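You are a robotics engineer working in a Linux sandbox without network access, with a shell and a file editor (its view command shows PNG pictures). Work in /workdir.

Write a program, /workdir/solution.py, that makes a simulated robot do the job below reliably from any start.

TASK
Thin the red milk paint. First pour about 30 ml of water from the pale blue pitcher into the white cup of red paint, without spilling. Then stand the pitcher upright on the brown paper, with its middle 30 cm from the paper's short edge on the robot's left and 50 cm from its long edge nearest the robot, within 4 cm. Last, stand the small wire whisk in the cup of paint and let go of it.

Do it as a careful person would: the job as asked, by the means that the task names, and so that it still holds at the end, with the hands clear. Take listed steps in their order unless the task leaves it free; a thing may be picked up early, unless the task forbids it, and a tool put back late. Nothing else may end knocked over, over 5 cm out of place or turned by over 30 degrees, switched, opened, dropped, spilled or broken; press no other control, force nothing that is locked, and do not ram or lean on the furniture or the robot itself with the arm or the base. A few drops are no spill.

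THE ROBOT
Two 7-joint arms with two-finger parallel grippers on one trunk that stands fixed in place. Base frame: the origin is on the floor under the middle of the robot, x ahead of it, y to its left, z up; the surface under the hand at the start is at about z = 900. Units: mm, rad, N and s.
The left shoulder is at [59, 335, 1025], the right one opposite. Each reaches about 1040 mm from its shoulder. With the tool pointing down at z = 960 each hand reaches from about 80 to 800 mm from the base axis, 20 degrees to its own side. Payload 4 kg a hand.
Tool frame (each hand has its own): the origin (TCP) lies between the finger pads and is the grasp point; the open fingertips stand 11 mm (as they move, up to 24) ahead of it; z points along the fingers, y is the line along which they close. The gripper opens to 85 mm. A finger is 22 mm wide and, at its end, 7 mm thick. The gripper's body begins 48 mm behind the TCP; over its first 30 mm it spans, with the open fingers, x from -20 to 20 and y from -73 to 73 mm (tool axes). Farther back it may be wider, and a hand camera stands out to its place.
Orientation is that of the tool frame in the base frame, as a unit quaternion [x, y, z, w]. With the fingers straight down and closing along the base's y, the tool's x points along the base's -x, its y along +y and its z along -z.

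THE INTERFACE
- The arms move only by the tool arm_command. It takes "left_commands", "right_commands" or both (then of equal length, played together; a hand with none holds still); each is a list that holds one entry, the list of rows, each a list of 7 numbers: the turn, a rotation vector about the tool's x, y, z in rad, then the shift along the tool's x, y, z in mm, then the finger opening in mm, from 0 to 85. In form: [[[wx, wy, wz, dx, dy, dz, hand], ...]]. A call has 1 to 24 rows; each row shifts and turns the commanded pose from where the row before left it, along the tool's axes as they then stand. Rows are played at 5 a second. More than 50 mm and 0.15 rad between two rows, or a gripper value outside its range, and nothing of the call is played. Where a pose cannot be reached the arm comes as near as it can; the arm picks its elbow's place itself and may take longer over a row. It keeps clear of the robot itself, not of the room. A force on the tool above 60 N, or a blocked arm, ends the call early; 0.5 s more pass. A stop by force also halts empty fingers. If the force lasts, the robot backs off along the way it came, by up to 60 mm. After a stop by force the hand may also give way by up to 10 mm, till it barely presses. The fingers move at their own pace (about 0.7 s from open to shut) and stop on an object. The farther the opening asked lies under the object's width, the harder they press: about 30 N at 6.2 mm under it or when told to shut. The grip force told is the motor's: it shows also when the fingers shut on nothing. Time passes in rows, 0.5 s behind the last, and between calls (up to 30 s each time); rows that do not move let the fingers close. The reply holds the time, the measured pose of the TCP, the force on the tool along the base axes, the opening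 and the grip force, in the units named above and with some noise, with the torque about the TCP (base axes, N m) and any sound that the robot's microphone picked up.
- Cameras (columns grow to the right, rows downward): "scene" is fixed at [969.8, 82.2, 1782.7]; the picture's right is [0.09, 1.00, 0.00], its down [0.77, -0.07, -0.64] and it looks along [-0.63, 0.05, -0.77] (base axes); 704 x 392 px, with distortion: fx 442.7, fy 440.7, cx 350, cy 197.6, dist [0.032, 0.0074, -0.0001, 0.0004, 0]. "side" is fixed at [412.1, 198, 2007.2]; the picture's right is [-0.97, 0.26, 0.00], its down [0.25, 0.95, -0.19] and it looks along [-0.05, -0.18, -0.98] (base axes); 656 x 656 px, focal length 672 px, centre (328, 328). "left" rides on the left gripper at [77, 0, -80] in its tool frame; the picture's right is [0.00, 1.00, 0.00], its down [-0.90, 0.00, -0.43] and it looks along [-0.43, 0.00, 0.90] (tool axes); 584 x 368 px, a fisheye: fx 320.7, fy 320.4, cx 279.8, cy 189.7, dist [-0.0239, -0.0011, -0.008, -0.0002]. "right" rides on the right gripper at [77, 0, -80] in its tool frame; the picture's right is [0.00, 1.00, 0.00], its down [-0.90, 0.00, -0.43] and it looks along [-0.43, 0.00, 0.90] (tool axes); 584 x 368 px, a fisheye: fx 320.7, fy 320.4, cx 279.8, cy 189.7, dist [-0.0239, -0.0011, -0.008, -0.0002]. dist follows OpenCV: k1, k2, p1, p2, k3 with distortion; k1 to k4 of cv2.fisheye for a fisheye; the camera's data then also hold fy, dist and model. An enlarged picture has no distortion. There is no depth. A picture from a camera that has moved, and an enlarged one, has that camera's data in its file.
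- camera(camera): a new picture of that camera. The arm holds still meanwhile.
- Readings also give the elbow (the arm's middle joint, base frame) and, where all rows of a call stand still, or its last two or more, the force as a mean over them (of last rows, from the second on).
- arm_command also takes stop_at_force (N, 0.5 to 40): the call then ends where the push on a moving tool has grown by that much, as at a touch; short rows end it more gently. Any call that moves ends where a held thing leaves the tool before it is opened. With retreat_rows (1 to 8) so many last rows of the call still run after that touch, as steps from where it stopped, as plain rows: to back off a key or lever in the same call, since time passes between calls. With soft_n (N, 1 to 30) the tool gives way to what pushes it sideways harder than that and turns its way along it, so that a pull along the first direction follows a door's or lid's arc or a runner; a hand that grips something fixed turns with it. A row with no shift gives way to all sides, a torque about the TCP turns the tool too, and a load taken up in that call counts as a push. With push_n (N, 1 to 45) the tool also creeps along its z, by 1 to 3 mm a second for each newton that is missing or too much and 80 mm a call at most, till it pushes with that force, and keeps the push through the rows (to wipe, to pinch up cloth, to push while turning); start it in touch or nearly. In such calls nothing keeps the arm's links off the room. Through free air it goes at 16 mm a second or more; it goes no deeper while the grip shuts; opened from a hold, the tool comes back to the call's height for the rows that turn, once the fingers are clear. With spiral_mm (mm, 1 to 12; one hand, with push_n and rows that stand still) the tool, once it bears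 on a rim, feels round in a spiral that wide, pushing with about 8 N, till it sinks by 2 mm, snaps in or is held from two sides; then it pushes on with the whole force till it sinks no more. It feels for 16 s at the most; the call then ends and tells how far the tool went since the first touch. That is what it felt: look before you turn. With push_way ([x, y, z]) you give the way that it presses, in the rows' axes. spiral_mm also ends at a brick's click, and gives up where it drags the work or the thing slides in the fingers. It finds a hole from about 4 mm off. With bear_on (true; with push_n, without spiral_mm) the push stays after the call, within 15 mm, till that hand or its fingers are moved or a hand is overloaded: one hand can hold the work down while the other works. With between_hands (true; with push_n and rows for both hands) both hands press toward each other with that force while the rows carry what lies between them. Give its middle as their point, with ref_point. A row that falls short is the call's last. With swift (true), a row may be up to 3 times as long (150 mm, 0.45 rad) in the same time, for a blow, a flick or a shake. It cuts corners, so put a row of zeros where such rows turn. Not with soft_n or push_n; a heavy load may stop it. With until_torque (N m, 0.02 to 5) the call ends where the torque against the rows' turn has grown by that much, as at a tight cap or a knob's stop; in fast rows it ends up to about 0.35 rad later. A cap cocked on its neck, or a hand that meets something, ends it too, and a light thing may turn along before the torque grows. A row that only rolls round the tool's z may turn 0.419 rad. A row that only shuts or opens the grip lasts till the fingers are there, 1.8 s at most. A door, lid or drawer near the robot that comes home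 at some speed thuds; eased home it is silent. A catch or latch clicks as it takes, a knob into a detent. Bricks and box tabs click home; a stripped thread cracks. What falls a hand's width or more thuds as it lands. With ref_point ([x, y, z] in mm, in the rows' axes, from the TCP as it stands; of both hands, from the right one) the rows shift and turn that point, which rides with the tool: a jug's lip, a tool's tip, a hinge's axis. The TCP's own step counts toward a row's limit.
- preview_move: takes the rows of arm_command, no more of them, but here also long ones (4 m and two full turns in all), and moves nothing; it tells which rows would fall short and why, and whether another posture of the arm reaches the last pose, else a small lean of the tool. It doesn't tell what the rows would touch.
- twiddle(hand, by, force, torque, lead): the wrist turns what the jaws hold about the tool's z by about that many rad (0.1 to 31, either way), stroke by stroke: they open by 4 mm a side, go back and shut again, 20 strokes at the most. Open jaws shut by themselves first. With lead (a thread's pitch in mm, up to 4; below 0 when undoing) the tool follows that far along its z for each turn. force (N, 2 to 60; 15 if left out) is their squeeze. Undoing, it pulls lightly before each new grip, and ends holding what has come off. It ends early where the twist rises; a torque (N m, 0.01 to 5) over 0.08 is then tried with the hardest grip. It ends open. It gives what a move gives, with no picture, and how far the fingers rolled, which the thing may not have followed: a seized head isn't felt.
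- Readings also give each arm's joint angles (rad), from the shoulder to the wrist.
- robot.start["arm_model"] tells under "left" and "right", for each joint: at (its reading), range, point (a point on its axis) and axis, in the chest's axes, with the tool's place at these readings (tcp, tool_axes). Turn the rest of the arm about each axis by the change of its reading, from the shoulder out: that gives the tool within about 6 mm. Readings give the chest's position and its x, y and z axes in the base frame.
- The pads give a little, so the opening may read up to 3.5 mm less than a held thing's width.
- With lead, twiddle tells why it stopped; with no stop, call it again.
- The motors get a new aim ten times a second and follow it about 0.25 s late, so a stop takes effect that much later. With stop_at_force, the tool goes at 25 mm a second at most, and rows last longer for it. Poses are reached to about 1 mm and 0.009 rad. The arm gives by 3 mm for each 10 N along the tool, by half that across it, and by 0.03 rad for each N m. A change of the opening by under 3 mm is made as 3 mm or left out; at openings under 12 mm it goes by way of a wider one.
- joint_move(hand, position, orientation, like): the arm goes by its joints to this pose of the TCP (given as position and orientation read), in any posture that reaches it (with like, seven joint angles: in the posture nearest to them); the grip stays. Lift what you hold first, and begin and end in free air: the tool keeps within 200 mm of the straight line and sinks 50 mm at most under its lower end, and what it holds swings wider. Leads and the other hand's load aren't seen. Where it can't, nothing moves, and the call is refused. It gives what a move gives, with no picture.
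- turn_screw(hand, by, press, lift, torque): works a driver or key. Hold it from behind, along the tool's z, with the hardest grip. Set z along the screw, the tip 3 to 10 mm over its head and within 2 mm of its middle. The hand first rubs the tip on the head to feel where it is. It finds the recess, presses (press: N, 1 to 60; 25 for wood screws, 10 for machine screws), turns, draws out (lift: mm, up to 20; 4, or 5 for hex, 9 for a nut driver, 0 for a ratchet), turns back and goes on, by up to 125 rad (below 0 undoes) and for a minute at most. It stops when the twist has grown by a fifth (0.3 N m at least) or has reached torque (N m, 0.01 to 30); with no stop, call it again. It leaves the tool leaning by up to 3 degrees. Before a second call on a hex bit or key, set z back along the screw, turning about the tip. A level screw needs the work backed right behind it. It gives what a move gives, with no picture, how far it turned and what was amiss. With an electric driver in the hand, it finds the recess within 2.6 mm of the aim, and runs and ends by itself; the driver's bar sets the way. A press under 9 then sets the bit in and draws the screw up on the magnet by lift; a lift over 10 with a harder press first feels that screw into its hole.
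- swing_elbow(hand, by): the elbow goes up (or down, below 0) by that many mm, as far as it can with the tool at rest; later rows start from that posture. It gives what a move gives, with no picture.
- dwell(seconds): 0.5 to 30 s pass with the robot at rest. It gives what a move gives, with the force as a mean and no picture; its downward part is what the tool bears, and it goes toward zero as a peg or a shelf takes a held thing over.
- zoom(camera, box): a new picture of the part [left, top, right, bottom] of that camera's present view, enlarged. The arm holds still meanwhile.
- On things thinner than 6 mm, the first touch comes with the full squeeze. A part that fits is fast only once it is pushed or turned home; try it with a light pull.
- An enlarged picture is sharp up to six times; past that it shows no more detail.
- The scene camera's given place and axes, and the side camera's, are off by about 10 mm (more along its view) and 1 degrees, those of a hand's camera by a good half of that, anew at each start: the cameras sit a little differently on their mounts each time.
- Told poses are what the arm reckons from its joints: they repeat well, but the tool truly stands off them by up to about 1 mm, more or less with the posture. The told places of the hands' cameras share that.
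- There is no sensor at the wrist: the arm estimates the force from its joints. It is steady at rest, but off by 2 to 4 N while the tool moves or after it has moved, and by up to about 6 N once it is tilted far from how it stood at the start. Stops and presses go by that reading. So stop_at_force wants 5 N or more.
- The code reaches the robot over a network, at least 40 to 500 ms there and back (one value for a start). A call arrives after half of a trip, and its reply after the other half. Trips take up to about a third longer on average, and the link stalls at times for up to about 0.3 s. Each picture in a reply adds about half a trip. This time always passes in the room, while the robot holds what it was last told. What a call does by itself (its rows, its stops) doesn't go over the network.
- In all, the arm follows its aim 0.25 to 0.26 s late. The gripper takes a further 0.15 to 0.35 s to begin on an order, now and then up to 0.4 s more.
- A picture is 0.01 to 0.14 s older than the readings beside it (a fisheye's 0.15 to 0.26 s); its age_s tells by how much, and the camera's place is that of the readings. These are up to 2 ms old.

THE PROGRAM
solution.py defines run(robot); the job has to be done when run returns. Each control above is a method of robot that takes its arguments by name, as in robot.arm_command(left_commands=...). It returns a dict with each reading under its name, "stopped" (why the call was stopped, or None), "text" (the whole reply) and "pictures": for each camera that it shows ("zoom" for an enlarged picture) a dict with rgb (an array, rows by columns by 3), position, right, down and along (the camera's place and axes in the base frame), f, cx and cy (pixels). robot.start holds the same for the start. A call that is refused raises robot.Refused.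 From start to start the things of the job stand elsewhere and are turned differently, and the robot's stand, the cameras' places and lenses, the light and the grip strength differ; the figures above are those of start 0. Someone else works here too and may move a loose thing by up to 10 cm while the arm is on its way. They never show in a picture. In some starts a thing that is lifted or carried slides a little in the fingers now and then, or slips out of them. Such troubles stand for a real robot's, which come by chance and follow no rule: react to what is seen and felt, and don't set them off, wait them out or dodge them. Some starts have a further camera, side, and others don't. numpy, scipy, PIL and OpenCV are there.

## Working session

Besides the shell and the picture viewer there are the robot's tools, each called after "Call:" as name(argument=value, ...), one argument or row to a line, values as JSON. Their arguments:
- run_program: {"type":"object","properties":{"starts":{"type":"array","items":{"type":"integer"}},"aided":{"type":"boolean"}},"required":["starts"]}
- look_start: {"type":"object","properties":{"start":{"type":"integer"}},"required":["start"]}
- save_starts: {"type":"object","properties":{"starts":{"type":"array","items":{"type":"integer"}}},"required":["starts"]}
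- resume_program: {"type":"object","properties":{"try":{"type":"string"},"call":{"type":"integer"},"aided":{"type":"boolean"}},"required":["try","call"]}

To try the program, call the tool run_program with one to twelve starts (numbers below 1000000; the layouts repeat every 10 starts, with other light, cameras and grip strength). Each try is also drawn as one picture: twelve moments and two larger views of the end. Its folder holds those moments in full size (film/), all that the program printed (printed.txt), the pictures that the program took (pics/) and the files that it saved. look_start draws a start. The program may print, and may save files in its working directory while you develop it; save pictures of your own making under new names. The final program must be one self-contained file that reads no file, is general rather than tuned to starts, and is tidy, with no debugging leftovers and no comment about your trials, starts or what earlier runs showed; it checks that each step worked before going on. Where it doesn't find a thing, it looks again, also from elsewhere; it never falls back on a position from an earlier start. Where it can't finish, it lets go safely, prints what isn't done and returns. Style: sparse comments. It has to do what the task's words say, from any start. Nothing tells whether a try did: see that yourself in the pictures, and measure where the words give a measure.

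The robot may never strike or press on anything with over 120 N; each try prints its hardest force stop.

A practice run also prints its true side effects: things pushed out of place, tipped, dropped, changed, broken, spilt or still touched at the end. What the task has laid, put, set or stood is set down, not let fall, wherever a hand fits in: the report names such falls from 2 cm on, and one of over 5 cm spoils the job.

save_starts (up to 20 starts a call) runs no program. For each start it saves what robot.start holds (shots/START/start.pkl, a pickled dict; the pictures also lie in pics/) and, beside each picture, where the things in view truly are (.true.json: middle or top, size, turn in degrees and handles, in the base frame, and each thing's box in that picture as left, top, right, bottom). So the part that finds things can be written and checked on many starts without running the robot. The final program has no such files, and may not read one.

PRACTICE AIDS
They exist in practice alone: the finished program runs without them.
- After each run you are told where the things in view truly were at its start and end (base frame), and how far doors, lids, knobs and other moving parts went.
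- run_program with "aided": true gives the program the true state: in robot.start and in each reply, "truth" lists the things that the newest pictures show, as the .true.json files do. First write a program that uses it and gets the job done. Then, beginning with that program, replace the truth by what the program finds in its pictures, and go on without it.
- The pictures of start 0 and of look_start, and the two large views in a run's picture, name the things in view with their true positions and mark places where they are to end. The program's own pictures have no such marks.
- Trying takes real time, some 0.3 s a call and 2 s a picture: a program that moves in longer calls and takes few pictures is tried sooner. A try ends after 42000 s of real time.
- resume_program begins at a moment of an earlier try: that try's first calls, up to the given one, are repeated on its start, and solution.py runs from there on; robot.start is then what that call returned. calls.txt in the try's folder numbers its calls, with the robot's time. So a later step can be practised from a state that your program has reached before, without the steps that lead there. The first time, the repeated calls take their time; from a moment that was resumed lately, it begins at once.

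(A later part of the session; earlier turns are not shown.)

Call:
run_program(
  starts=[170,171,172,173,174,175,176,177,178,179],
)

```text
start 170: the program ran to its end; ended at 279 s after 133 calls; force stops 0; side effects: spilled 5 ml, which were soaked up; picture: runs/043_start170/film.png
truly, at the start (base frame, mm): pale blue pitcher middle [627.0, 249.0, 978.0], turned 99.0 degrees; paint cup middle [358.0, -216.0, 938.0], turned -148.0 degrees; papered table top top [540.0, -350.0, 900.0], turned -90.0 degrees; mini whisk middle [316.0, -49.0, 912.0], turned -6.0 degrees; white mixing cup middle [280.0, 545.0, 938.0], turned -90.0 degrees; kitchen scale tare button middle [238.0, 679.0, 919.0], slid to -0.0 (shut 0.0, open 2.0); bottle cap middle [326.0, 273.0, 1030.0], turned -28.0 degrees; powder spoon middle [475.0, 650.0, 909.0], turned -87.0 degrees; kitchen scale middle [320.0, 740.0, 909.0], turned -86.0 degrees; yellow mixing cup middle [580.0, 550.0, 938.0], turned -90.0 degrees; two-inch paint brush middle [405.0, 7.0, 907.0], turned 4.0 degrees; bonding agent bottle middle [326.0, 273.0, 967.0], turned -28.0 degrees; kraft paper sheet middle [534.0, -366.0, 900.0], its own corners [[172.0, 361.0, 900.0], [165.0, -1089.0, 900.0], [887.0, -1094.0, 900.0], [888.0, 385.0, 900.0]], 100% lying open; powder tub middle [590.0, 760.0, 943.0], turned -55.0 degrees; mixer switch middle [424.0, 872.0, 933.0], slid to 0.0 (shut 0.0, open 12.0); cordless paint mixer middle [423.0, 872.0, 915.0], turned -90.0 degrees
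truly, at the end (base frame, mm): pale blue pitcher middle [661.0, 73.0, 978.0], turned -178.0 degrees; paint cup middle [355.0, -214.0, 938.0], turned -149.0 degrees; papered table top top [540.0, -350.0, 900.0], turned -90.0 degrees; mini whisk middle [375.0, -202.0, 960.0], turned -151.0 degrees; bottle cap middle [325.0, 272.0, 1030.0], turned -28.0 degrees; bonding agent bottle middle [325.0, 272.0, 967.0], turned -28.0 degrees; white mixing cup middle [280.0, 545.0, 938.0], turned -90.0 degrees; half-painted board middle [504.0, -475.0, 910.0], turned -21.0 degrees; used measuring scoop middle [356.0, 181.0, 918.0], turned -90.0 degrees; kraft paper sheet middle [534.0, -366.0, 900.0], its own corners [[172.0, 360.0, 900.0], [165.0, -1089.0, 900.0], [887.0, -1094.0, 900.0], [888.0, 385.0, 900.0]], 100% lying open; kitchen scale tare button middle [238.0, 679.0, 919.0], slid to -0.0 (shut 0.0, open 2.0); powder spoon middle [475.0, 650.0, 909.0], turned -87.0 degrees; yellow mixing cup middle [580.0, 550.0, 938.0], turned -90.0 degrees
truly, parts that move: kitchen scale tare button slides from 0 (shut) to 2 (open) mm: -0 at the start, -0 to -0 on the way, -0 at the end; mixer switch slides from 0 (shut) to 12 (open) mm: 0 at the start, 0 to 0 on the way, 0 at the end
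Done, with about 26 ml poured.

start 171: the program ran to its end; ended at 341 s after 153 calls; force stops 0; side effects: spilled 15 ml, which were soaked up; picture: runs/043_start171/film.png
truly, at the start (base frame, mm): pale blue pitcher middle [510.0, 370.0, 978.0], turned 89.0 degrees; paint cup middle [502.0, -71.0, 938.0], turned -75.0 degrees; papered table top top [540.0, -300.0, 900.0], turned -90.0 degrees; mini whisk middle [316.0, 1.0, 912.0], turned -6.0 degrees; bottle cap middle [326.0, 323.0, 1030.0], turned -28.0 degrees; bonding agent bottle middle [326.0, 323.0, 967.0], turned -28.0 degrees; used measuring scoop middle [356.0, 231.0, 918.0], turned -90.0 degrees; two-inch paint brush middle [405.0, 57.0, 907.0], turned 4.0 degrees; kraft paper sheet middle [534.0, -316.0, 900.0], its own corners [[172.0, 411.0, 900.0], [165.0, -1039.0, 900.0], [887.0, -1044.0, 900.0], [888.0, 435.0, 900.0]], 100% lying open; half-painted board middle [504.0, -424.0, 910.0], turned -21.0 degrees
truly, at the end (base frame, mm): pale blue pitcher middle [663.0, 118.0, 978.0], turned 150.0 degrees; paint cup middle [503.0, -71.0, 938.0], turned -75.0 degrees; papered table top top [540.0, -300.0, 900.0], turned -90.0 degrees; mini whisk middle [520.0, -53.0, 960.0], turned -134.0 degrees; bottle cap middle [325.0, 322.0, 1030.0], turned -28.0 degrees; bonding agent bottle middle [325.0, 322.0, 967.0], turned -28.0 degrees; white mixing cup middle [280.0, 595.0, 938.0], turned -90.0 degrees; used measuring scoop middle [356.0, 231.0, 918.0], turned -90.0 degrees; half-painted board middle [505.0, -425.0, 910.0], turned -21.0 degrees; kraft paper sheet middle [534.0, -316.0, 900.0], its own corners [[172.0, 410.0, 900.0], [166.0, -1040.0, 900.0], [888.0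, -1044.0, 900.0], [887.0, 436.0, 900.0]], 100% lying open; wax lump middle [340.0, -698.0, 906.0], turned -90.0 degrees
Trying again: the pitcher is not in the hand.
Done, with about 28 ml poured.

start 172: the program ran to its end; ended at 255 s after 138 calls; force stops 0; side effects: none; picture: runs/043_start172/film.png
truly, at the start (base frame, mm): pale blue pitcher middle [535.0, 141.0, 978.0], turned -105.0 degrees; paint cup middle [521.0, -184.0, 938.0], turned 108.0 degrees; papered table top top [540.0, -400.0, 900.0], turned -90.0 degrees; mini whisk middle [316.0, -99.0, 912.0], turned -6.0 degrees; bottle cap middle [326.0, 223.0, 1030.0], turned -28.0 degrees; bonding agent bottle middle [326.0, 223.0, 967.0], turned -28.0 degrees; used measuring scoop middle [356.0, 131.0, 918.0], turned -90.0 degrees; two-inch paint brush middle [405.0, -43.0, 907.0], turned 4.0 degrees; kraft paper sheet middle [534.0, -416.0, 900.0], its own corners [[172.0, 311.0, 900.0], [165.0, -1139.0, 900.0], [887.0, -1144.0, 900.0], [888.0, 335.0, 900.0]], 100% lying open
truly, at the end (base frame, mm): pale blue pitcher middle [663.0, 27.0, 978.0], turned -164.0 degrees; paint cup middle [522.0, -184.0, 938.0], turned 107.0 degrees; papered table top top [540.0, -400.0, 900.0], turned -90.0 degrees; mini whisk middle [546.0, -183.0, 960.0], turned -179.0 degrees; bottle cap middle [326.0, 223.0, 1030.0], turned -28.0 degrees; white mixing cup middle [280.0, 495.0, 938.0], turned -90.0 degrees; bonding agent bottle middle [326.0, 223.0, 967.0], turned -28.0 degrees; powder spoon middle [475.0, 600.0, 909.0], turned -87.0 degrees; half-painted board middle [504.0, -525.0, 910.0], turned -21.0 degrees; kraft paper sheet middle [534.0, -416.0, 900.0], its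 own corners [[172.0, 310.0, 900.0], [165.0, -1139.0, 900.0], [887.0, -1144.0, 900.0], [888.0, 335.0, 900.0]], 100% lying open; yellow mixing cup middle [580.0, 500.0, 938.0], turned -90.0 degrees; kitchen scale middle [320.0, 690.0, 909.0], turned -86.0 degrees; used measuring scoop middle [356.0, 131.0, 918.0], turned -90.0 degrees
truly, parts that move: kitchen scale tare button slides from 0 (shut) to 2 (open) mm: -0 at the start, -0 to -0 on the way, -0 at the end
Done, with about 31 ml poured.

start 173: the program ran to its end; ended at 331 s after 164 calls; force stops 0; side effects: none; picture: runs/043_start173/film.png
truly, at the start (base frame, mm): pale blue pitcher middle [673.0, 237.0, 978.0], turned -136.0 degrees; paint cup middle [195.0, -198.0, 938.0], turned 92.0 degrees; papered table top top [540.0, -400.0, 900.0], turned -90.0 degrees; mini whisk middle [316.0, -99.0, 912.0], turned -6.0 degrees; white mixing cup middle [280.0, 495.0, 938.0], turned -90.0 degrees; kitchen scale tare button middle [238.0, 629.0, 919.0], slid to -0.0 (shut 0.0, open 2.0); powder spoon middle [475.0, 600.0, 909.0], turned -87.0 degrees; kitchen scale middle [320.0, 690.0, 909.0], turned -86.0 degrees; two-inch paint brush middle [405.0, -43.0, 907.0], turned 4.0 degrees; bottle cap middle [326.0, 223.0, 1030.0], turned -28.0 degrees; yellow mixing cup middle [580.0, 500.0, 938.0], turned -90.0 degrees; mixer switch middle [424.0, 822.0, 933.0], slid to 0.0 (shut 0.0, open 12.0); bonding agent bottle middle [326.0, 223.0, 967.0], turned -28.0 degrees; powder tub middle [590.0, 710.0, 943.0], turned -55.0 degrees; cordless paint mixer middle [423.0, 822.0, 915.0], turned -90.0 degrees; used measuring scoop middle [356.0, 131.0, 918.0], turned -90.0 degrees
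truly, at the end (base frame, mm): pale blue pitcher middle [645.0, 19.0, 978.0], turned 31.0 degrees; paint cup middle [195.0, -198.0, 938.0], turned 92.0 degrees; papered table top top [540.0, -400.0, 900.0], turned -90.0 degrees; mini whisk middle [173.0, -209.0, 960.0], turned 27.0 degrees; bottle cap middle [326.0, 223.0, 1030.0], turned -28.0 degrees; white mixing cup middle [280.0, 495.0, 938.0], turned -90.0 degrees; bonding agent bottle middle [326.0, 223.0, 967.0], turned -28.0 degrees; kitchen scale tare button middle [238.0, 629.0, 919.0], slid to -0.0 (shut 0.0, open 2.0); half-painted board middle [504.0, -524.0, 910.0], turned -21.0 degrees; powder spoon middle [475.0, 600.0, 909.0], turned -87.0 degrees; kraft paper sheet middle [534.0, -416.0, 900.0], its own corners [[172.0, 311.0, 900.0], [165.0, -1139.0, 900.0], [887.0, -1144.0, 900.0], [888.0, 335.0, 900.0]], 100% lying open; yellow mixing cup middle [580.0, 500.0, 938.0], turned -90.0 degrees; kitchen scale middle [320.0, 690.0, 909.0], turned -86.0 degrees; used measuring scoop middle [356.0, 131.0, 918.0], turned -90.0 degrees
truly, parts that move: kitchen scale tare button slides from 0 (shut) to 2 (open) mm: -0 at the start, -0 to -0 on the way, -0 at the end; mixer switch slides from 0 (shut) to 12 (open) mm: 0 at the start, 0 to 0 on the way, 0 at the end
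Done, with about 32 ml poured.

start 174: the program ran to its end; ended at 273 s after 136 calls; force stops 0; side effects: none; picture: runs/043_start174/film.png
truly, at the start (base frame, mm): pale blue pitcher middle [568.0, 288.0, 978.0], turned 160.0 degrees; paint cup middle [498.0, -144.0, 938.0], turned 154.0 degrees; papered table top top [540.0, -300.0, 900.0], turned -90.0 degrees; mini whisk middle [316.0, 1.0, 912.0], turned -6.0 degrees; white mixing cup middle [280.0, 595.0, 938.0], turned -90.0 degrees; bottle cap middle [326.0, 323.0, 1030.0], turned -28.0 degrees; kitchen scale tare button middle [238.0, 729.0, 919.0], slid to -0.0 (shut 0.0, open 2.0); powder spoon middle [475.0, 700.0, 909.0], turned -87.0 degrees; kitchen scale middle [320.0, 790.0, 909.0], turned -86.0 degrees; bonding agent bottle middle [326.0, 323.0, 967.0], turned -28.0 degrees; two-inch paint brush middle [405.0, 57.0, 907.0], turned 4.0 degrees; yellow mixing cup middle [580.0, 600.0, 938.0], turned -90.0 degrees; kraft paper sheet middle [534.0, -316.0, 900.0], its own corners [[172.0, 411.0, 900.0], [165.0, -1039.0, 900.0], [887.0, -1044.0, 900.0], [888.0, 435.0, 900.0]], 100% lying open; used measuring scoop middle [356.0, 231.0, 918.0], turned -90.0 degrees; mixer switch middle [424.0, 922.0, 933.0], slid to 0.0 (shut 0.0, open 12.0); powder tub middle [590.0, 810.0, 943.0], turned -55.0 degrees
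truly, at the end (base frame, mm): pale blue pitcher middle [662.0, 121.0, 978.0], turned 173.0 degrees; paint cup middle [499.0, -144.0, 938.0], turned 154.0 degrees; papered table top top [540.0, -300.0, 900.0], turned -90.0 degrees; mini whisk middle [523.0, -144.0, 960.0], turned 180.0 degrees; bottle cap middle [324.0, 321.0, 1030.0], turned -28.0 degrees; bonding agent bottle middle [324.0, 321.0, 967.0], turned -28.0 degrees; white mixing cup middle [280.0, 595.0, 938.0], turned -90.0 degrees; used measuring scoop middle [355.0, 229.0, 918.0], turned -90.0 degrees; half-painted board middle [504.0, -425.0, 910.0], turned -21.0 degrees; kraft paper sheet middle [534.0, -317.0, 900.0], its own corners [[170.0, 408.0, 900.0], [166.0, -1040.0, 900.0], [888.0, -1044.0, 900.0], [886.0, 436.0, 900.0]], 100% lying open; wax lump middle [339.0, -697.0, 906.0], turned -90.0 degrees
truly, parts that move: kitchen scale tare button slides from 0 (shut) to 2 (open) mm: -0 at the start, -0 to -0 on the way, -0 at the end; mixer switch slides from 0 (shut) to 12 (open) mm: 0 at the start, 0 to 0 on the way, 0 at the end
Done, with about 30 ml poured.

start 175: the program ran to its end; ended at 334 s after 174 calls; force stops 0; side effects: none; picture: runs/043_start175/film.png
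truly, at the start (base frame, mm): pale blue pitcher middle [552.0, 197.0, 978.0], turned 75.0 degrees; paint cup middle [357.0, -229.0, 938.0], turned -89.0 degrees; papered table top top [540.0, -350.0, 900.0], turned -90.0 degrees; mini whisk middle [316.0, -49.0, 912.0], turned -6.0 degrees; bottle cap middle [326.0, 273.0, 1030.0], turned -28.0 degrees; used measuring scoop middle [356.0, 181.0, 918.0], turned -90.0 degrees; bonding agent bottle middle [326.0, 273.0, 967.0], turned -28.0 degrees; two-inch paint brush middle [405.0, 7.0, 907.0], turned 4.0 degrees; kraft paper sheet middle [534.0, -366.0, 900.0], its own corners [[172.0, 361.0, 900.0], [165.0, -1089.0, 900.0], [887.0, -1094.0, 900.0], [888.0, 385.0, 900.0]], 100% lying open; half-painted board middle [504.0, -475.0, 910.0], turned -21.0 degrees
truly, at the end (base frame, mm): pale blue pitcher middle [651.0, 78.0, 978.0], turned -74.0 degrees; paint cup middle [357.0, -229.0, 938.0], turned -89.0 degrees; papered table top top [540.0, -350.0, 900.0], turned -90.0 degrees; mini whisk middle [380.0, -222.0, 960.0], turned -166.0 degrees; bottle cap middle [325.0, 273.0, 1030.0], turned -28.0 degrees; bonding agent bottle middle [325.0, 273.0, 967.0], turned -28.0 degrees; white mixing cup middle [280.0, 545.0, 938.0], turned -90.0 degrees; half-painted board middle [504.0, -475.0, 910.0], turned -21.0 degrees; used measuring scoop middle [356.0, 181.0, 918.0], turned -90.0 degrees; kraft paper sheet middle [534.0, -366.0, 900.0], its own corners [[172.0, 361.0, 900.0], [165.0, -1089.0, 900.0], [887.0, -1094.0, 900.0], [888.0, 385.0, 900.0]], 100% lying open; kitchen scale tare button middle [238.0, 679.0, 919.0], slid to -0.0 (shut 0.0, open 2.0); powder spoon middle [475.0, 650.0, 909.0], turned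 -87.0 degrees; yellow mixing cup middle [580.0, 550.0, 938.0], turned -90.0 degrees
truly, parts that move: kitchen scale tare button slides from 0 (shut) to 2 (open) mm: -0 at the start, -0 to -0 on the way, -0 at the end
Trying again: the pitcher slid in the fingers.
Trying again: the pitcher slid in the fingers.
Done, with about 28 ml poured.

start 176: the program ran to its end; ended at 324 s after 154 calls; force stops 0; side effects: none; picture: runs/043_start176/film.png
truly, at the start (base frame, mm): pale blue pitcher middle [621.0, 328.0, 978.0], turned 39.0 degrees; paint cup middle [225.0, -186.0, 938.0], turned -66.0 degrees; papered table top top [540.0, -350.0, 900.0], turned -90.0 degrees; mini whisk middle [316.0, -49.0, 912.0], turned -6.0 degrees; white mixing cup middle [280.0, 545.0, 938.0], turned -90.0 degrees; kitchen scale tare button middle [238.0, 679.0, 919.0], slid to -0.0 (shut 0.0, open 2.0); kitchen scale middle [320.0, 740.0, 909.0], turned -86.0 degrees; powder spoon middle [475.0, 650.0, 909.0], turned -87.0 degrees; bottle cap middle [326.0, 273.0, 1030.0], turned -28.0 degrees; two-inch paint brush middle [405.0, 7.0, 907.0], turned 4.0 degrees; yellow mixing cup middle [580.0, 550.0, 938.0], turned -90.0 degrees; bonding agent bottle middle [326.0, 273.0, 967.0], turned -28.0 degrees; kraft paper sheet middle [534.0, -366.0, 900.0], its own corners [[172.0, 361.0, 900.0], [165.0, -1089.0, 900.0], [887.0, -1094.0, 900.0], [888.0, 385.0, 900.0]], 100% lying open; mixer switch middle [424.0, 872.0, 933.0], slid to 0.0 (shut 0.0, open 12.0); powder tub middle [590.0, 760.0, 943.0], turned -55.0 degrees; cordless paint mixer middle [423.0, 872.0, 915.0], turned -90.0 degrees
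truly, at the end (base frame, mm): pale blue pitcher middle [651.0, 76.0, 978.0], turned 37.0 degrees; paint cup middle [225.0, -185.0, 938.0], turned -66.0 degrees; papered table top top [540.0, -350.0, 900.0], turned -90.0 degrees; mini whisk middle [201.0, -188.0, 959.0], turned 13.0 degrees; bottle cap middle [326.0, 272.0, 1030.0], turned -28.0 degrees; bonding agent bottle middle [326.0, 272.0, 967.0], turned -28.0 degrees; white mixing cup middle [280.0, 545.0, 938.0], turned -90.0 degrees; half-painted board middle [504.0, -475.0, 910.0], turned -21.0 degrees; used measuring scoop middle [356.0, 181.0, 918.0], turned -90.0 degrees; kraft paper sheet middle [534.0, -366.0, 900.0], its own corners [[172.0, 360.0, 900.0], [165.0, -1089.0, 900.0], [887.0, -1094.0, 900.0], [888.0, 385.0, 900.0]], 100% lying open; kitchen scale tare button middle [238.0, 679.0, 919.0], slid to -0.0 (shut 0.0, open 2.0); powder spoon middle [475.0, 650.0, 909.0], turned -87.0 degrees; yellow mixing cup middle [580.0, 550.0, 938.0], turned -90.0 degrees
truly, parts that move: kitchen scale tare button slides from 0 (shut) to 2 (open) mm: -0 at the start, -0 to -0 on the way, -0 at the end; mixer switch slides from 0 (shut) to 12 (open) mm: 0 at the start, 0 to 0 on the way, 0 at the end
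Done, with about 39 ml poured.

start 177: the program ran to its end; ended at 337 s after 158 calls; force stops 0; side effects: none; picture: runs/043_start177/film.png
truly, at the start (base frame, mm): pale blue pitcher middle [745.0, 215.0, 978.0], turned -170.0 degrees; paint cup middle [247.0, -120.0, 938.0], turned 138.0 degrees; papered table top top [590.0, -300.0, 900.0], turned -90.0 degrees; mini whisk middle [366.0, 1.0, 912.0], turned -6.0 degrees; bottle cap middle [376.0, 323.0, 1030.0], turned -28.0 degrees; bonding agent bottle middle [376.0, 323.0, 967.0], turned -28.0 degrees; used measuring scoop middle [406.0, 231.0, 918.0], turned -90.0 degrees; two-inch paint brush middle [455.0, 57.0, 907.0], turned 4.0 degrees; kraft paper sheet middle [584.0, -316.0, 900.0], its own corners [[222.0, 411.0, 900.0], [215.0, -1039.0, 900.0], [937.0, -1044.0, 900.0], [938.0, 435.0, 900.0]], 100% lying open; half-painted board middle [554.0, -425.0, 910.0], turned -21.0 degrees
truly, at the end (base frame, mm): pale blue pitcher middle [705.0, 112.0, 978.0], turned 81.0 degrees; paint cup middle [247.0, -120.0, 938.0], turned 137.0 degrees; papered table top top [590.0, -300.0, 900.0], turned -90.0 degrees; mini whisk middle [223.0, -118.0, 960.0], turned -1.0 degrees; bottle cap middle [375.0, 322.0, 1030.0], turned -28.0 degrees; bonding agent bottle middle [375.0, 322.0, 967.0], turned -28.0 degrees; white mixing cup middle [330.0, 595.0, 938.0], turned -90.0 degrees; used measuring scoop middle [406.0, 230.0, 918.0], turned -90.0 degrees; half-painted board middle [554.0, -425.0, 910.0], turned -21.0 degrees; wax lump middle [389.0, -697.0, 906.0], turned -90.0 degrees; kitchen scale tare button middle [288.0, 729.0, 919.0], slid to -0.0 (shut 0.0, open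 2.0)
truly, parts that move: kitchen scale tare button slides from 0 (shut) to 2 (open) mm: -0 at the start, -0 to -0 on the way, -0 at the end
Done, with about 30 ml poured.

start 178: the program ran to its end; ended at 345 s after 152 calls; force stops 0; side effects: spilled 5 ml, which were soaked up; picture: runs/043_start178/film.png
truly, at the start (base frame, mm): pale blue pitcher middle [647.0, 269.0, 978.0], turned -70.0 degrees; paint cup middle [291.0, -153.0, 938.0], turned 99.0 degrees; papered table top top [540.0, -300.0, 900.0], turned -90.0 degrees; mini whisk middle [316.0, 1.0, 912.0], turned -6.0 degrees; white mixing cup middle [280.0, 595.0, 938.0], turned -90.0 degrees; bottle cap middle [326.0, 322.0, 1030.0], turned -28.0 degrees; kitchen scale tare button middle [238.0, 729.0, 919.0], slid to -0.0 (shut 0.0, open 2.0); powder spoon middle [475.0, 700.0, 909.0], turned -87.0 degrees; bonding agent bottle middle [326.0, 323.0, 967.0], turned -28.0 degrees; kitchen scale middle [320.0, 790.0, 909.0], turned -86.0 degrees; two-inch paint brush middle [405.0, 57.0, 907.0], turned 4.0 degrees; kraft paper sheet middle [534.0, -316.0, 900.0], its own corners [[172.0, 411.0, 900.0], [165.0, -1039.0, 900.0], [887.0, -1044.0, 900.0], [888.0, 435.0, 900.0]], 100% lying open; yellow mixing cup middle [580.0, 600.0, 938.0], turned -90.0 degrees; half-painted board middle [504.0, -425.0, 910.0], turned -21.0 degrees
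truly, at the end (base frame, mm): pale blue pitcher middle [648.0, 117.0, 978.0], turned 39.0 degrees; paint cup middle [291.0, -156.0, 938.0], turned 98.0 degrees; papered table top top [540.0, -300.0, 900.0], turned -90.0 degrees; mini whisk middle [268.0, -149.0, 960.0], turned -16.0 degrees; bottle cap middle [326.0, 323.0, 1030.0], turned -28.0 degrees; bonding agent bottle middle [326.0, 323.0, 967.0], turned -28.0 degrees; white mixing cup middle [280.0, 595.0, 938.0], turned -90.0 degrees; used measuring scoop middle [356.0, 231.0, 918.0], turned -90.0 degrees; half-painted board middle [504.0, -425.0, 910.0], turned -21.0 degrees; kraft paper sheet middle [534.0, -316.0, 900.0], its own corners [[172.0, 410.0, 900.0], [165.0, -1039.0, 900.0], [887.0, -1044.0, 900.0], [888.0, 435.0, 900.0]], 100% lying open; wax lump middle [339.0, -697.0, 906.0], turned -90.0 degrees
truly, parts that move: kitchen scale tare button slides from 0 (shut) to 2 (open) mm: -0 at the start, -0 to -0 on the way, -0 at the end
Done, with about 34 ml poured.

start 179: the program ran to its end; ended at 242 s after 147 calls; force stops 0; side effects: none; picture: runs/043_start179/film.png
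truly, at the start (base frame, mm): pale blue pitcher middle [562.0, 248.0, 978.0], turned -61.0 degrees; paint cup middle [524.0, -175.0, 938.0], turned -102.0 degrees; papered table top top [540.0, -400.0, 900.0], turned -90.0 degrees; mini whisk middle [316.0, -99.0, 912.0], turned -6.0 degrees; bottle cap middle [326.0, 223.0, 1030.0], turned -28.0 degrees; bonding agent bottle middle [326.0, 223.0, 967.0], turned -28.0 degrees; used measuring scoop middle [356.0, 131.0, 918.0], turned -90.0 degrees; two-inch paint brush middle [405.0, -43.0, 907.0], turned 4.0 degrees; kraft paper sheet middle [534.0, -416.0, 900.0], its own corners [[172.0, 311.0, 900.0], [165.0, -1139.0, 900.0], [887.0, -1144.0, 900.0], [888.0, 335.0, 900.0]], 100% lying open
truly, at the end (base frame, mm): pale blue pitcher middle [665.0, 25.0, 978.0], turned -169.0 degrees; paint cup middle [524.0, -174.0, 938.0], turned -101.0 degrees; papered table top top [540.0, -400.0, 900.0], turned -90.0 degrees; mini whisk middle [549.0, -176.0, 960.0], turned -180.0 degrees; bottle cap middle [326.0, 223.0, 1030.0], turned -28.0 degrees; white mixing cup middle [280.0, 495.0, 938.0], turned -90.0 degrees; bonding agent bottle middle [326.0, 223.0, 967.0], turned -28.0 degrees; kitchen scale tare button middle [238.0, 629.0, 919.0], slid to -0.0 (shut 0.0, open 2.0); half-painted board middle [504.0, -525.0, 910.0], turned -21.0 degrees; powder spoon middle [475.0, 600.0, 909.0], turned -87.0 degrees; kraft paper sheet middle [534.0, -416.0, 900.0], its own corners [[172.0, 311.0, 900.0], [165.0, -1139.0, 900.0], [887.0, -1144.0, 900.0], [888.0, 335.0, 900.0]], 100% lying open; yellow mixing cup middle [580.0, 500.0, 938.0], turned -90.0 degrees; kitchen scale middle [320.0, 690.0, 909.0], turned -86.0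 degrees; used measuring scoop middle [356.0, 131.0, 918.0], turned -90.0 degrees
truly, parts that move: kitchen scale tare button slides from 0 (shut) to 2 (open) mm: -0 at the start, -0 to -0 on the way, -0 at the end
Done, with about 32 ml poured.
```

```bash
cd /workdir; ls runs/043_start170 runs/043_start170/film; ls runs/043_start170/pics | wc -l; cat dev/t43.py; cat dev/mc_a.txt | cut -c1-200 | grep -v "put OK\|put put OK" ; wc -l dev/mc_a.txt; cut -c1-170 runs/043_start170/calls.txt | sed -n 50,140p
```

```text
runs/043_start170:
calls.txt
film
film.png
pics
printed.txt
solution.py

runs/043_start170/film:
00_0s.png
01_22s.png
02_37s.png
03_76s.png
04_88s.png
05_118s.png
06_133s.png
07_159s.png
08_176s.png
09_212s.png
10_238s.png
11_279s.png
98
exec(open('/workdir/dev/off.py').read())
import json,re
def amounts(run):
    d='/workdir/runs/'+run; J=json.load(open(d+'/pics/000_scene.json')); fs=sorted(glob.glob(d+'/film/*.png'))
    F=[cv2.GaussianBlur(cv2.imread(f)[...,::-1].astype(np.float32),(0,0),1.) for f in fs]
    v=View({**J,'rgb':F[0]},'scene',np.zeros(6),np.eye(4),0,[])
    L=pickle.load(open(d+'/log.pkl','rb')); cup=place_of(L[-1]['at']['cup'])[:2]
    r=np.arange(0,600,4.)+2; P=np.r_[cup,TABLE]+r[:,None,None]*heading(rad(np.arange(0,360,2.))); px=v.project(P)
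    ok=(px>2).all(-1)&(px<v.size-2).all(-1)&(P[...,0]>185)&(P[...,0]<875)&(P[...,1]<300)
    A=np.log(v.sample(F[0],px)+5); ref=np.median(A[ok&(r[:,None]<300)],0); ok&=(np.abs((A-ref)[...,0]-(A-ref)[...,2])<.1)&(np.abs(A-ref)[...,1]<.4)
    out=[]; txt=open(d+'/out.txt').read(); g=[float(l.split()[0]) for l in txt.splitlines() if ' gauge ' in l]; w=[float(l.split()[0]) for l in txt.splitlines() if 'way whisk' in l]
    if not g or not w: return
    for f,im in list(zip(fs,F))[1:]:
        t=int(re.search(r'_(\d+)s',f.split('/')[-1]).group(1))
        if t<g[-1]: continue
        dd=np.log(v.sample(im,px)+5)-A; m=ok&(np.abs(dd[...,1]-np.median(dd[...,1][ok]))<.3); e=dd[...,0]-dd[...,1]
        prof=np.array([np.median(e[i][m[i]]) if m[i].sum()>8 else np.nan for i in range(len(r))]); good=~np.isnan(prof)&(r>70); prof=np.interp(r,r[good],prof[good]); prof-=np.median(prof[r>480])
        prof[np.abs(prof)<.006]=0; out.append('%s%.1f'%('W' if t>w[-1]+6 else '',(prof*2*np.pi*r*4)[r<480].sum()/3000))
    print(run[-3:],*out)
for run in sorted(sum([glob.glob('/workdir/runs/'+g+'*') for g in sys.argv[1].split(',')],[])): amounts(run.split('/')[-1])
7 d[50  0] jug [722. 301.] -178 cup [ 399. -199.] 48s found no way to the pitcher. the hand on the cup leaves no room to pour. found no way to the pitcher. the hand ... e pitcher. Stopped: the hand on
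29 d[ 50 -50] jug [659. 150.] 2 cup [ 284. -283.] 22s found no way to the pitcher. the hand on the cup leaves no room to pour. found no way to the pitcher. the hand ... e pitcher. Stopped: the hand on
33 d[50  0] jug [741. 198.] 25 cup [ 440. -192.] 23s found no way to the pitcher. the hand on the cup leaves no room to pour. found no way to the pitcher. the hand ... e pitcher. Stopped: the hand on 
36 d[  0 -50] jug [688. 177.] -37 cup [ 422. -224.] 23s found no way to the pitcher. the hand on the cup leaves no room to pour. found no way to the pitcher. the hand ... e pitcher. Stopped: the hand 
44 d[ 50 -50] jug [635. 284.] -87 cup [ 295. -182.] 75s put put found no way to take the whisk. found no way to take the whisk. found no way to take the whisk. found  ... whisk. found no way to take t
45 d[50  0] jug [710. 304.] 10 cup [ 413. -141.] 23s found no way to the pitcher. the hand on the cup leaves no room to pour. found no way to the pitcher. the hand ... e pitcher. Stopped: the hand on 
57 d[-50  50] jug [627. 265.] -11 cup [ 274. -166.] 23s found no way to the pitcher. the hand on the cup leaves no room to pour. found no way to the pitcher. the hand ... e pitcher. Stopped: the hand 
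62 d[0 0] jug [684. 307.] 5 cup [ 270. -136.] 12s found no way to the pitcher. the hand on the cup leaves no room to pour. found no way to the pitcher. the hand ... e pitcher. Stopped: the hand on the
60 dev/mc_a.txt
50 127.0 s arm_command
51 127.3 s camera
52 129.4 s arm_command
53 133.1 s arm_command
54 133.4 s camera
55 137.9 s arm_command
56 138.3 s camera
57 142.2 s arm_command
58 142.6 s camera
59 144.6 s arm_command
60 144.9 s camera
61 145.4 s zoom
62 148.9 s arm_command
63 149.2 s zoom
64 150.6 s arm_command
65 151.0 s zoom
66 152.2 s arm_command
67 152.5 s zoom
68 153.8 s arm_command
69 154.1 s zoom
70 155.4 s arm_command
71 155.7 s zoom
72 157.0 s arm_command
73 157.3 s zoom
74 158.6 s arm_command
75 158.9 s zoom
76 160.2 s arm_command
77 160.5 s zoom
78 161.8 s arm_command
79 162.1 s zoom
80 163.3 s arm_command
81 163.7 s zoom
82 164.9 s arm_command
83 165.3 s zoom
84 166.6 s arm_command
85 167.0 s zoom
86 168.5 s arm_command
87 168.8 s zoom
88 170.2 s arm_command
89 170.6 s zoom
90 171.8 s arm_command
91 172.2 s zoom
92 173.4 s arm_command
93 173.7 s zoom
94 176.3 s arm_command
95 179.6 s dwell
96 180.0 s zoom
97 180.5 s zoom
98 181.0 s zoom
99 184.5 s arm_command
100 187.9 s arm_command
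101 188.3 s camera
102 193.2 s arm_command
103 193.6 s camera
104 197.1 s arm_command
105 197.4 s camera
106 199.9 s arm_command
107 202.2 s arm_command
108 205.0 s arm_command
109 206.7 s arm_command
110 209.1 s arm_command
111 209.4 s camera
112 211.6 s arm_command
113 225.2 s joint_move
114 227.2 s arm_command
115 228.7 s arm_command
116 229.0 s camera
117 230.7 s arm_command
118 231.1 s camera
119 234.3 s arm_command
120 235.8 s arm_command
121 237.6 s arm_command
122 239.5 s arm_command
123 245.2 s arm_command
124 248.5 s arm_command
125 251.0 s arm_command
126 252.7 s arm_command
127 254.7 s arm_command
128 258.4 s arm_command
129 260.4 s arm_command
130 262.3 s arm_command
131 262.6 s camera
132 267.1 s joint_move
133 278.4 s joint_move
```

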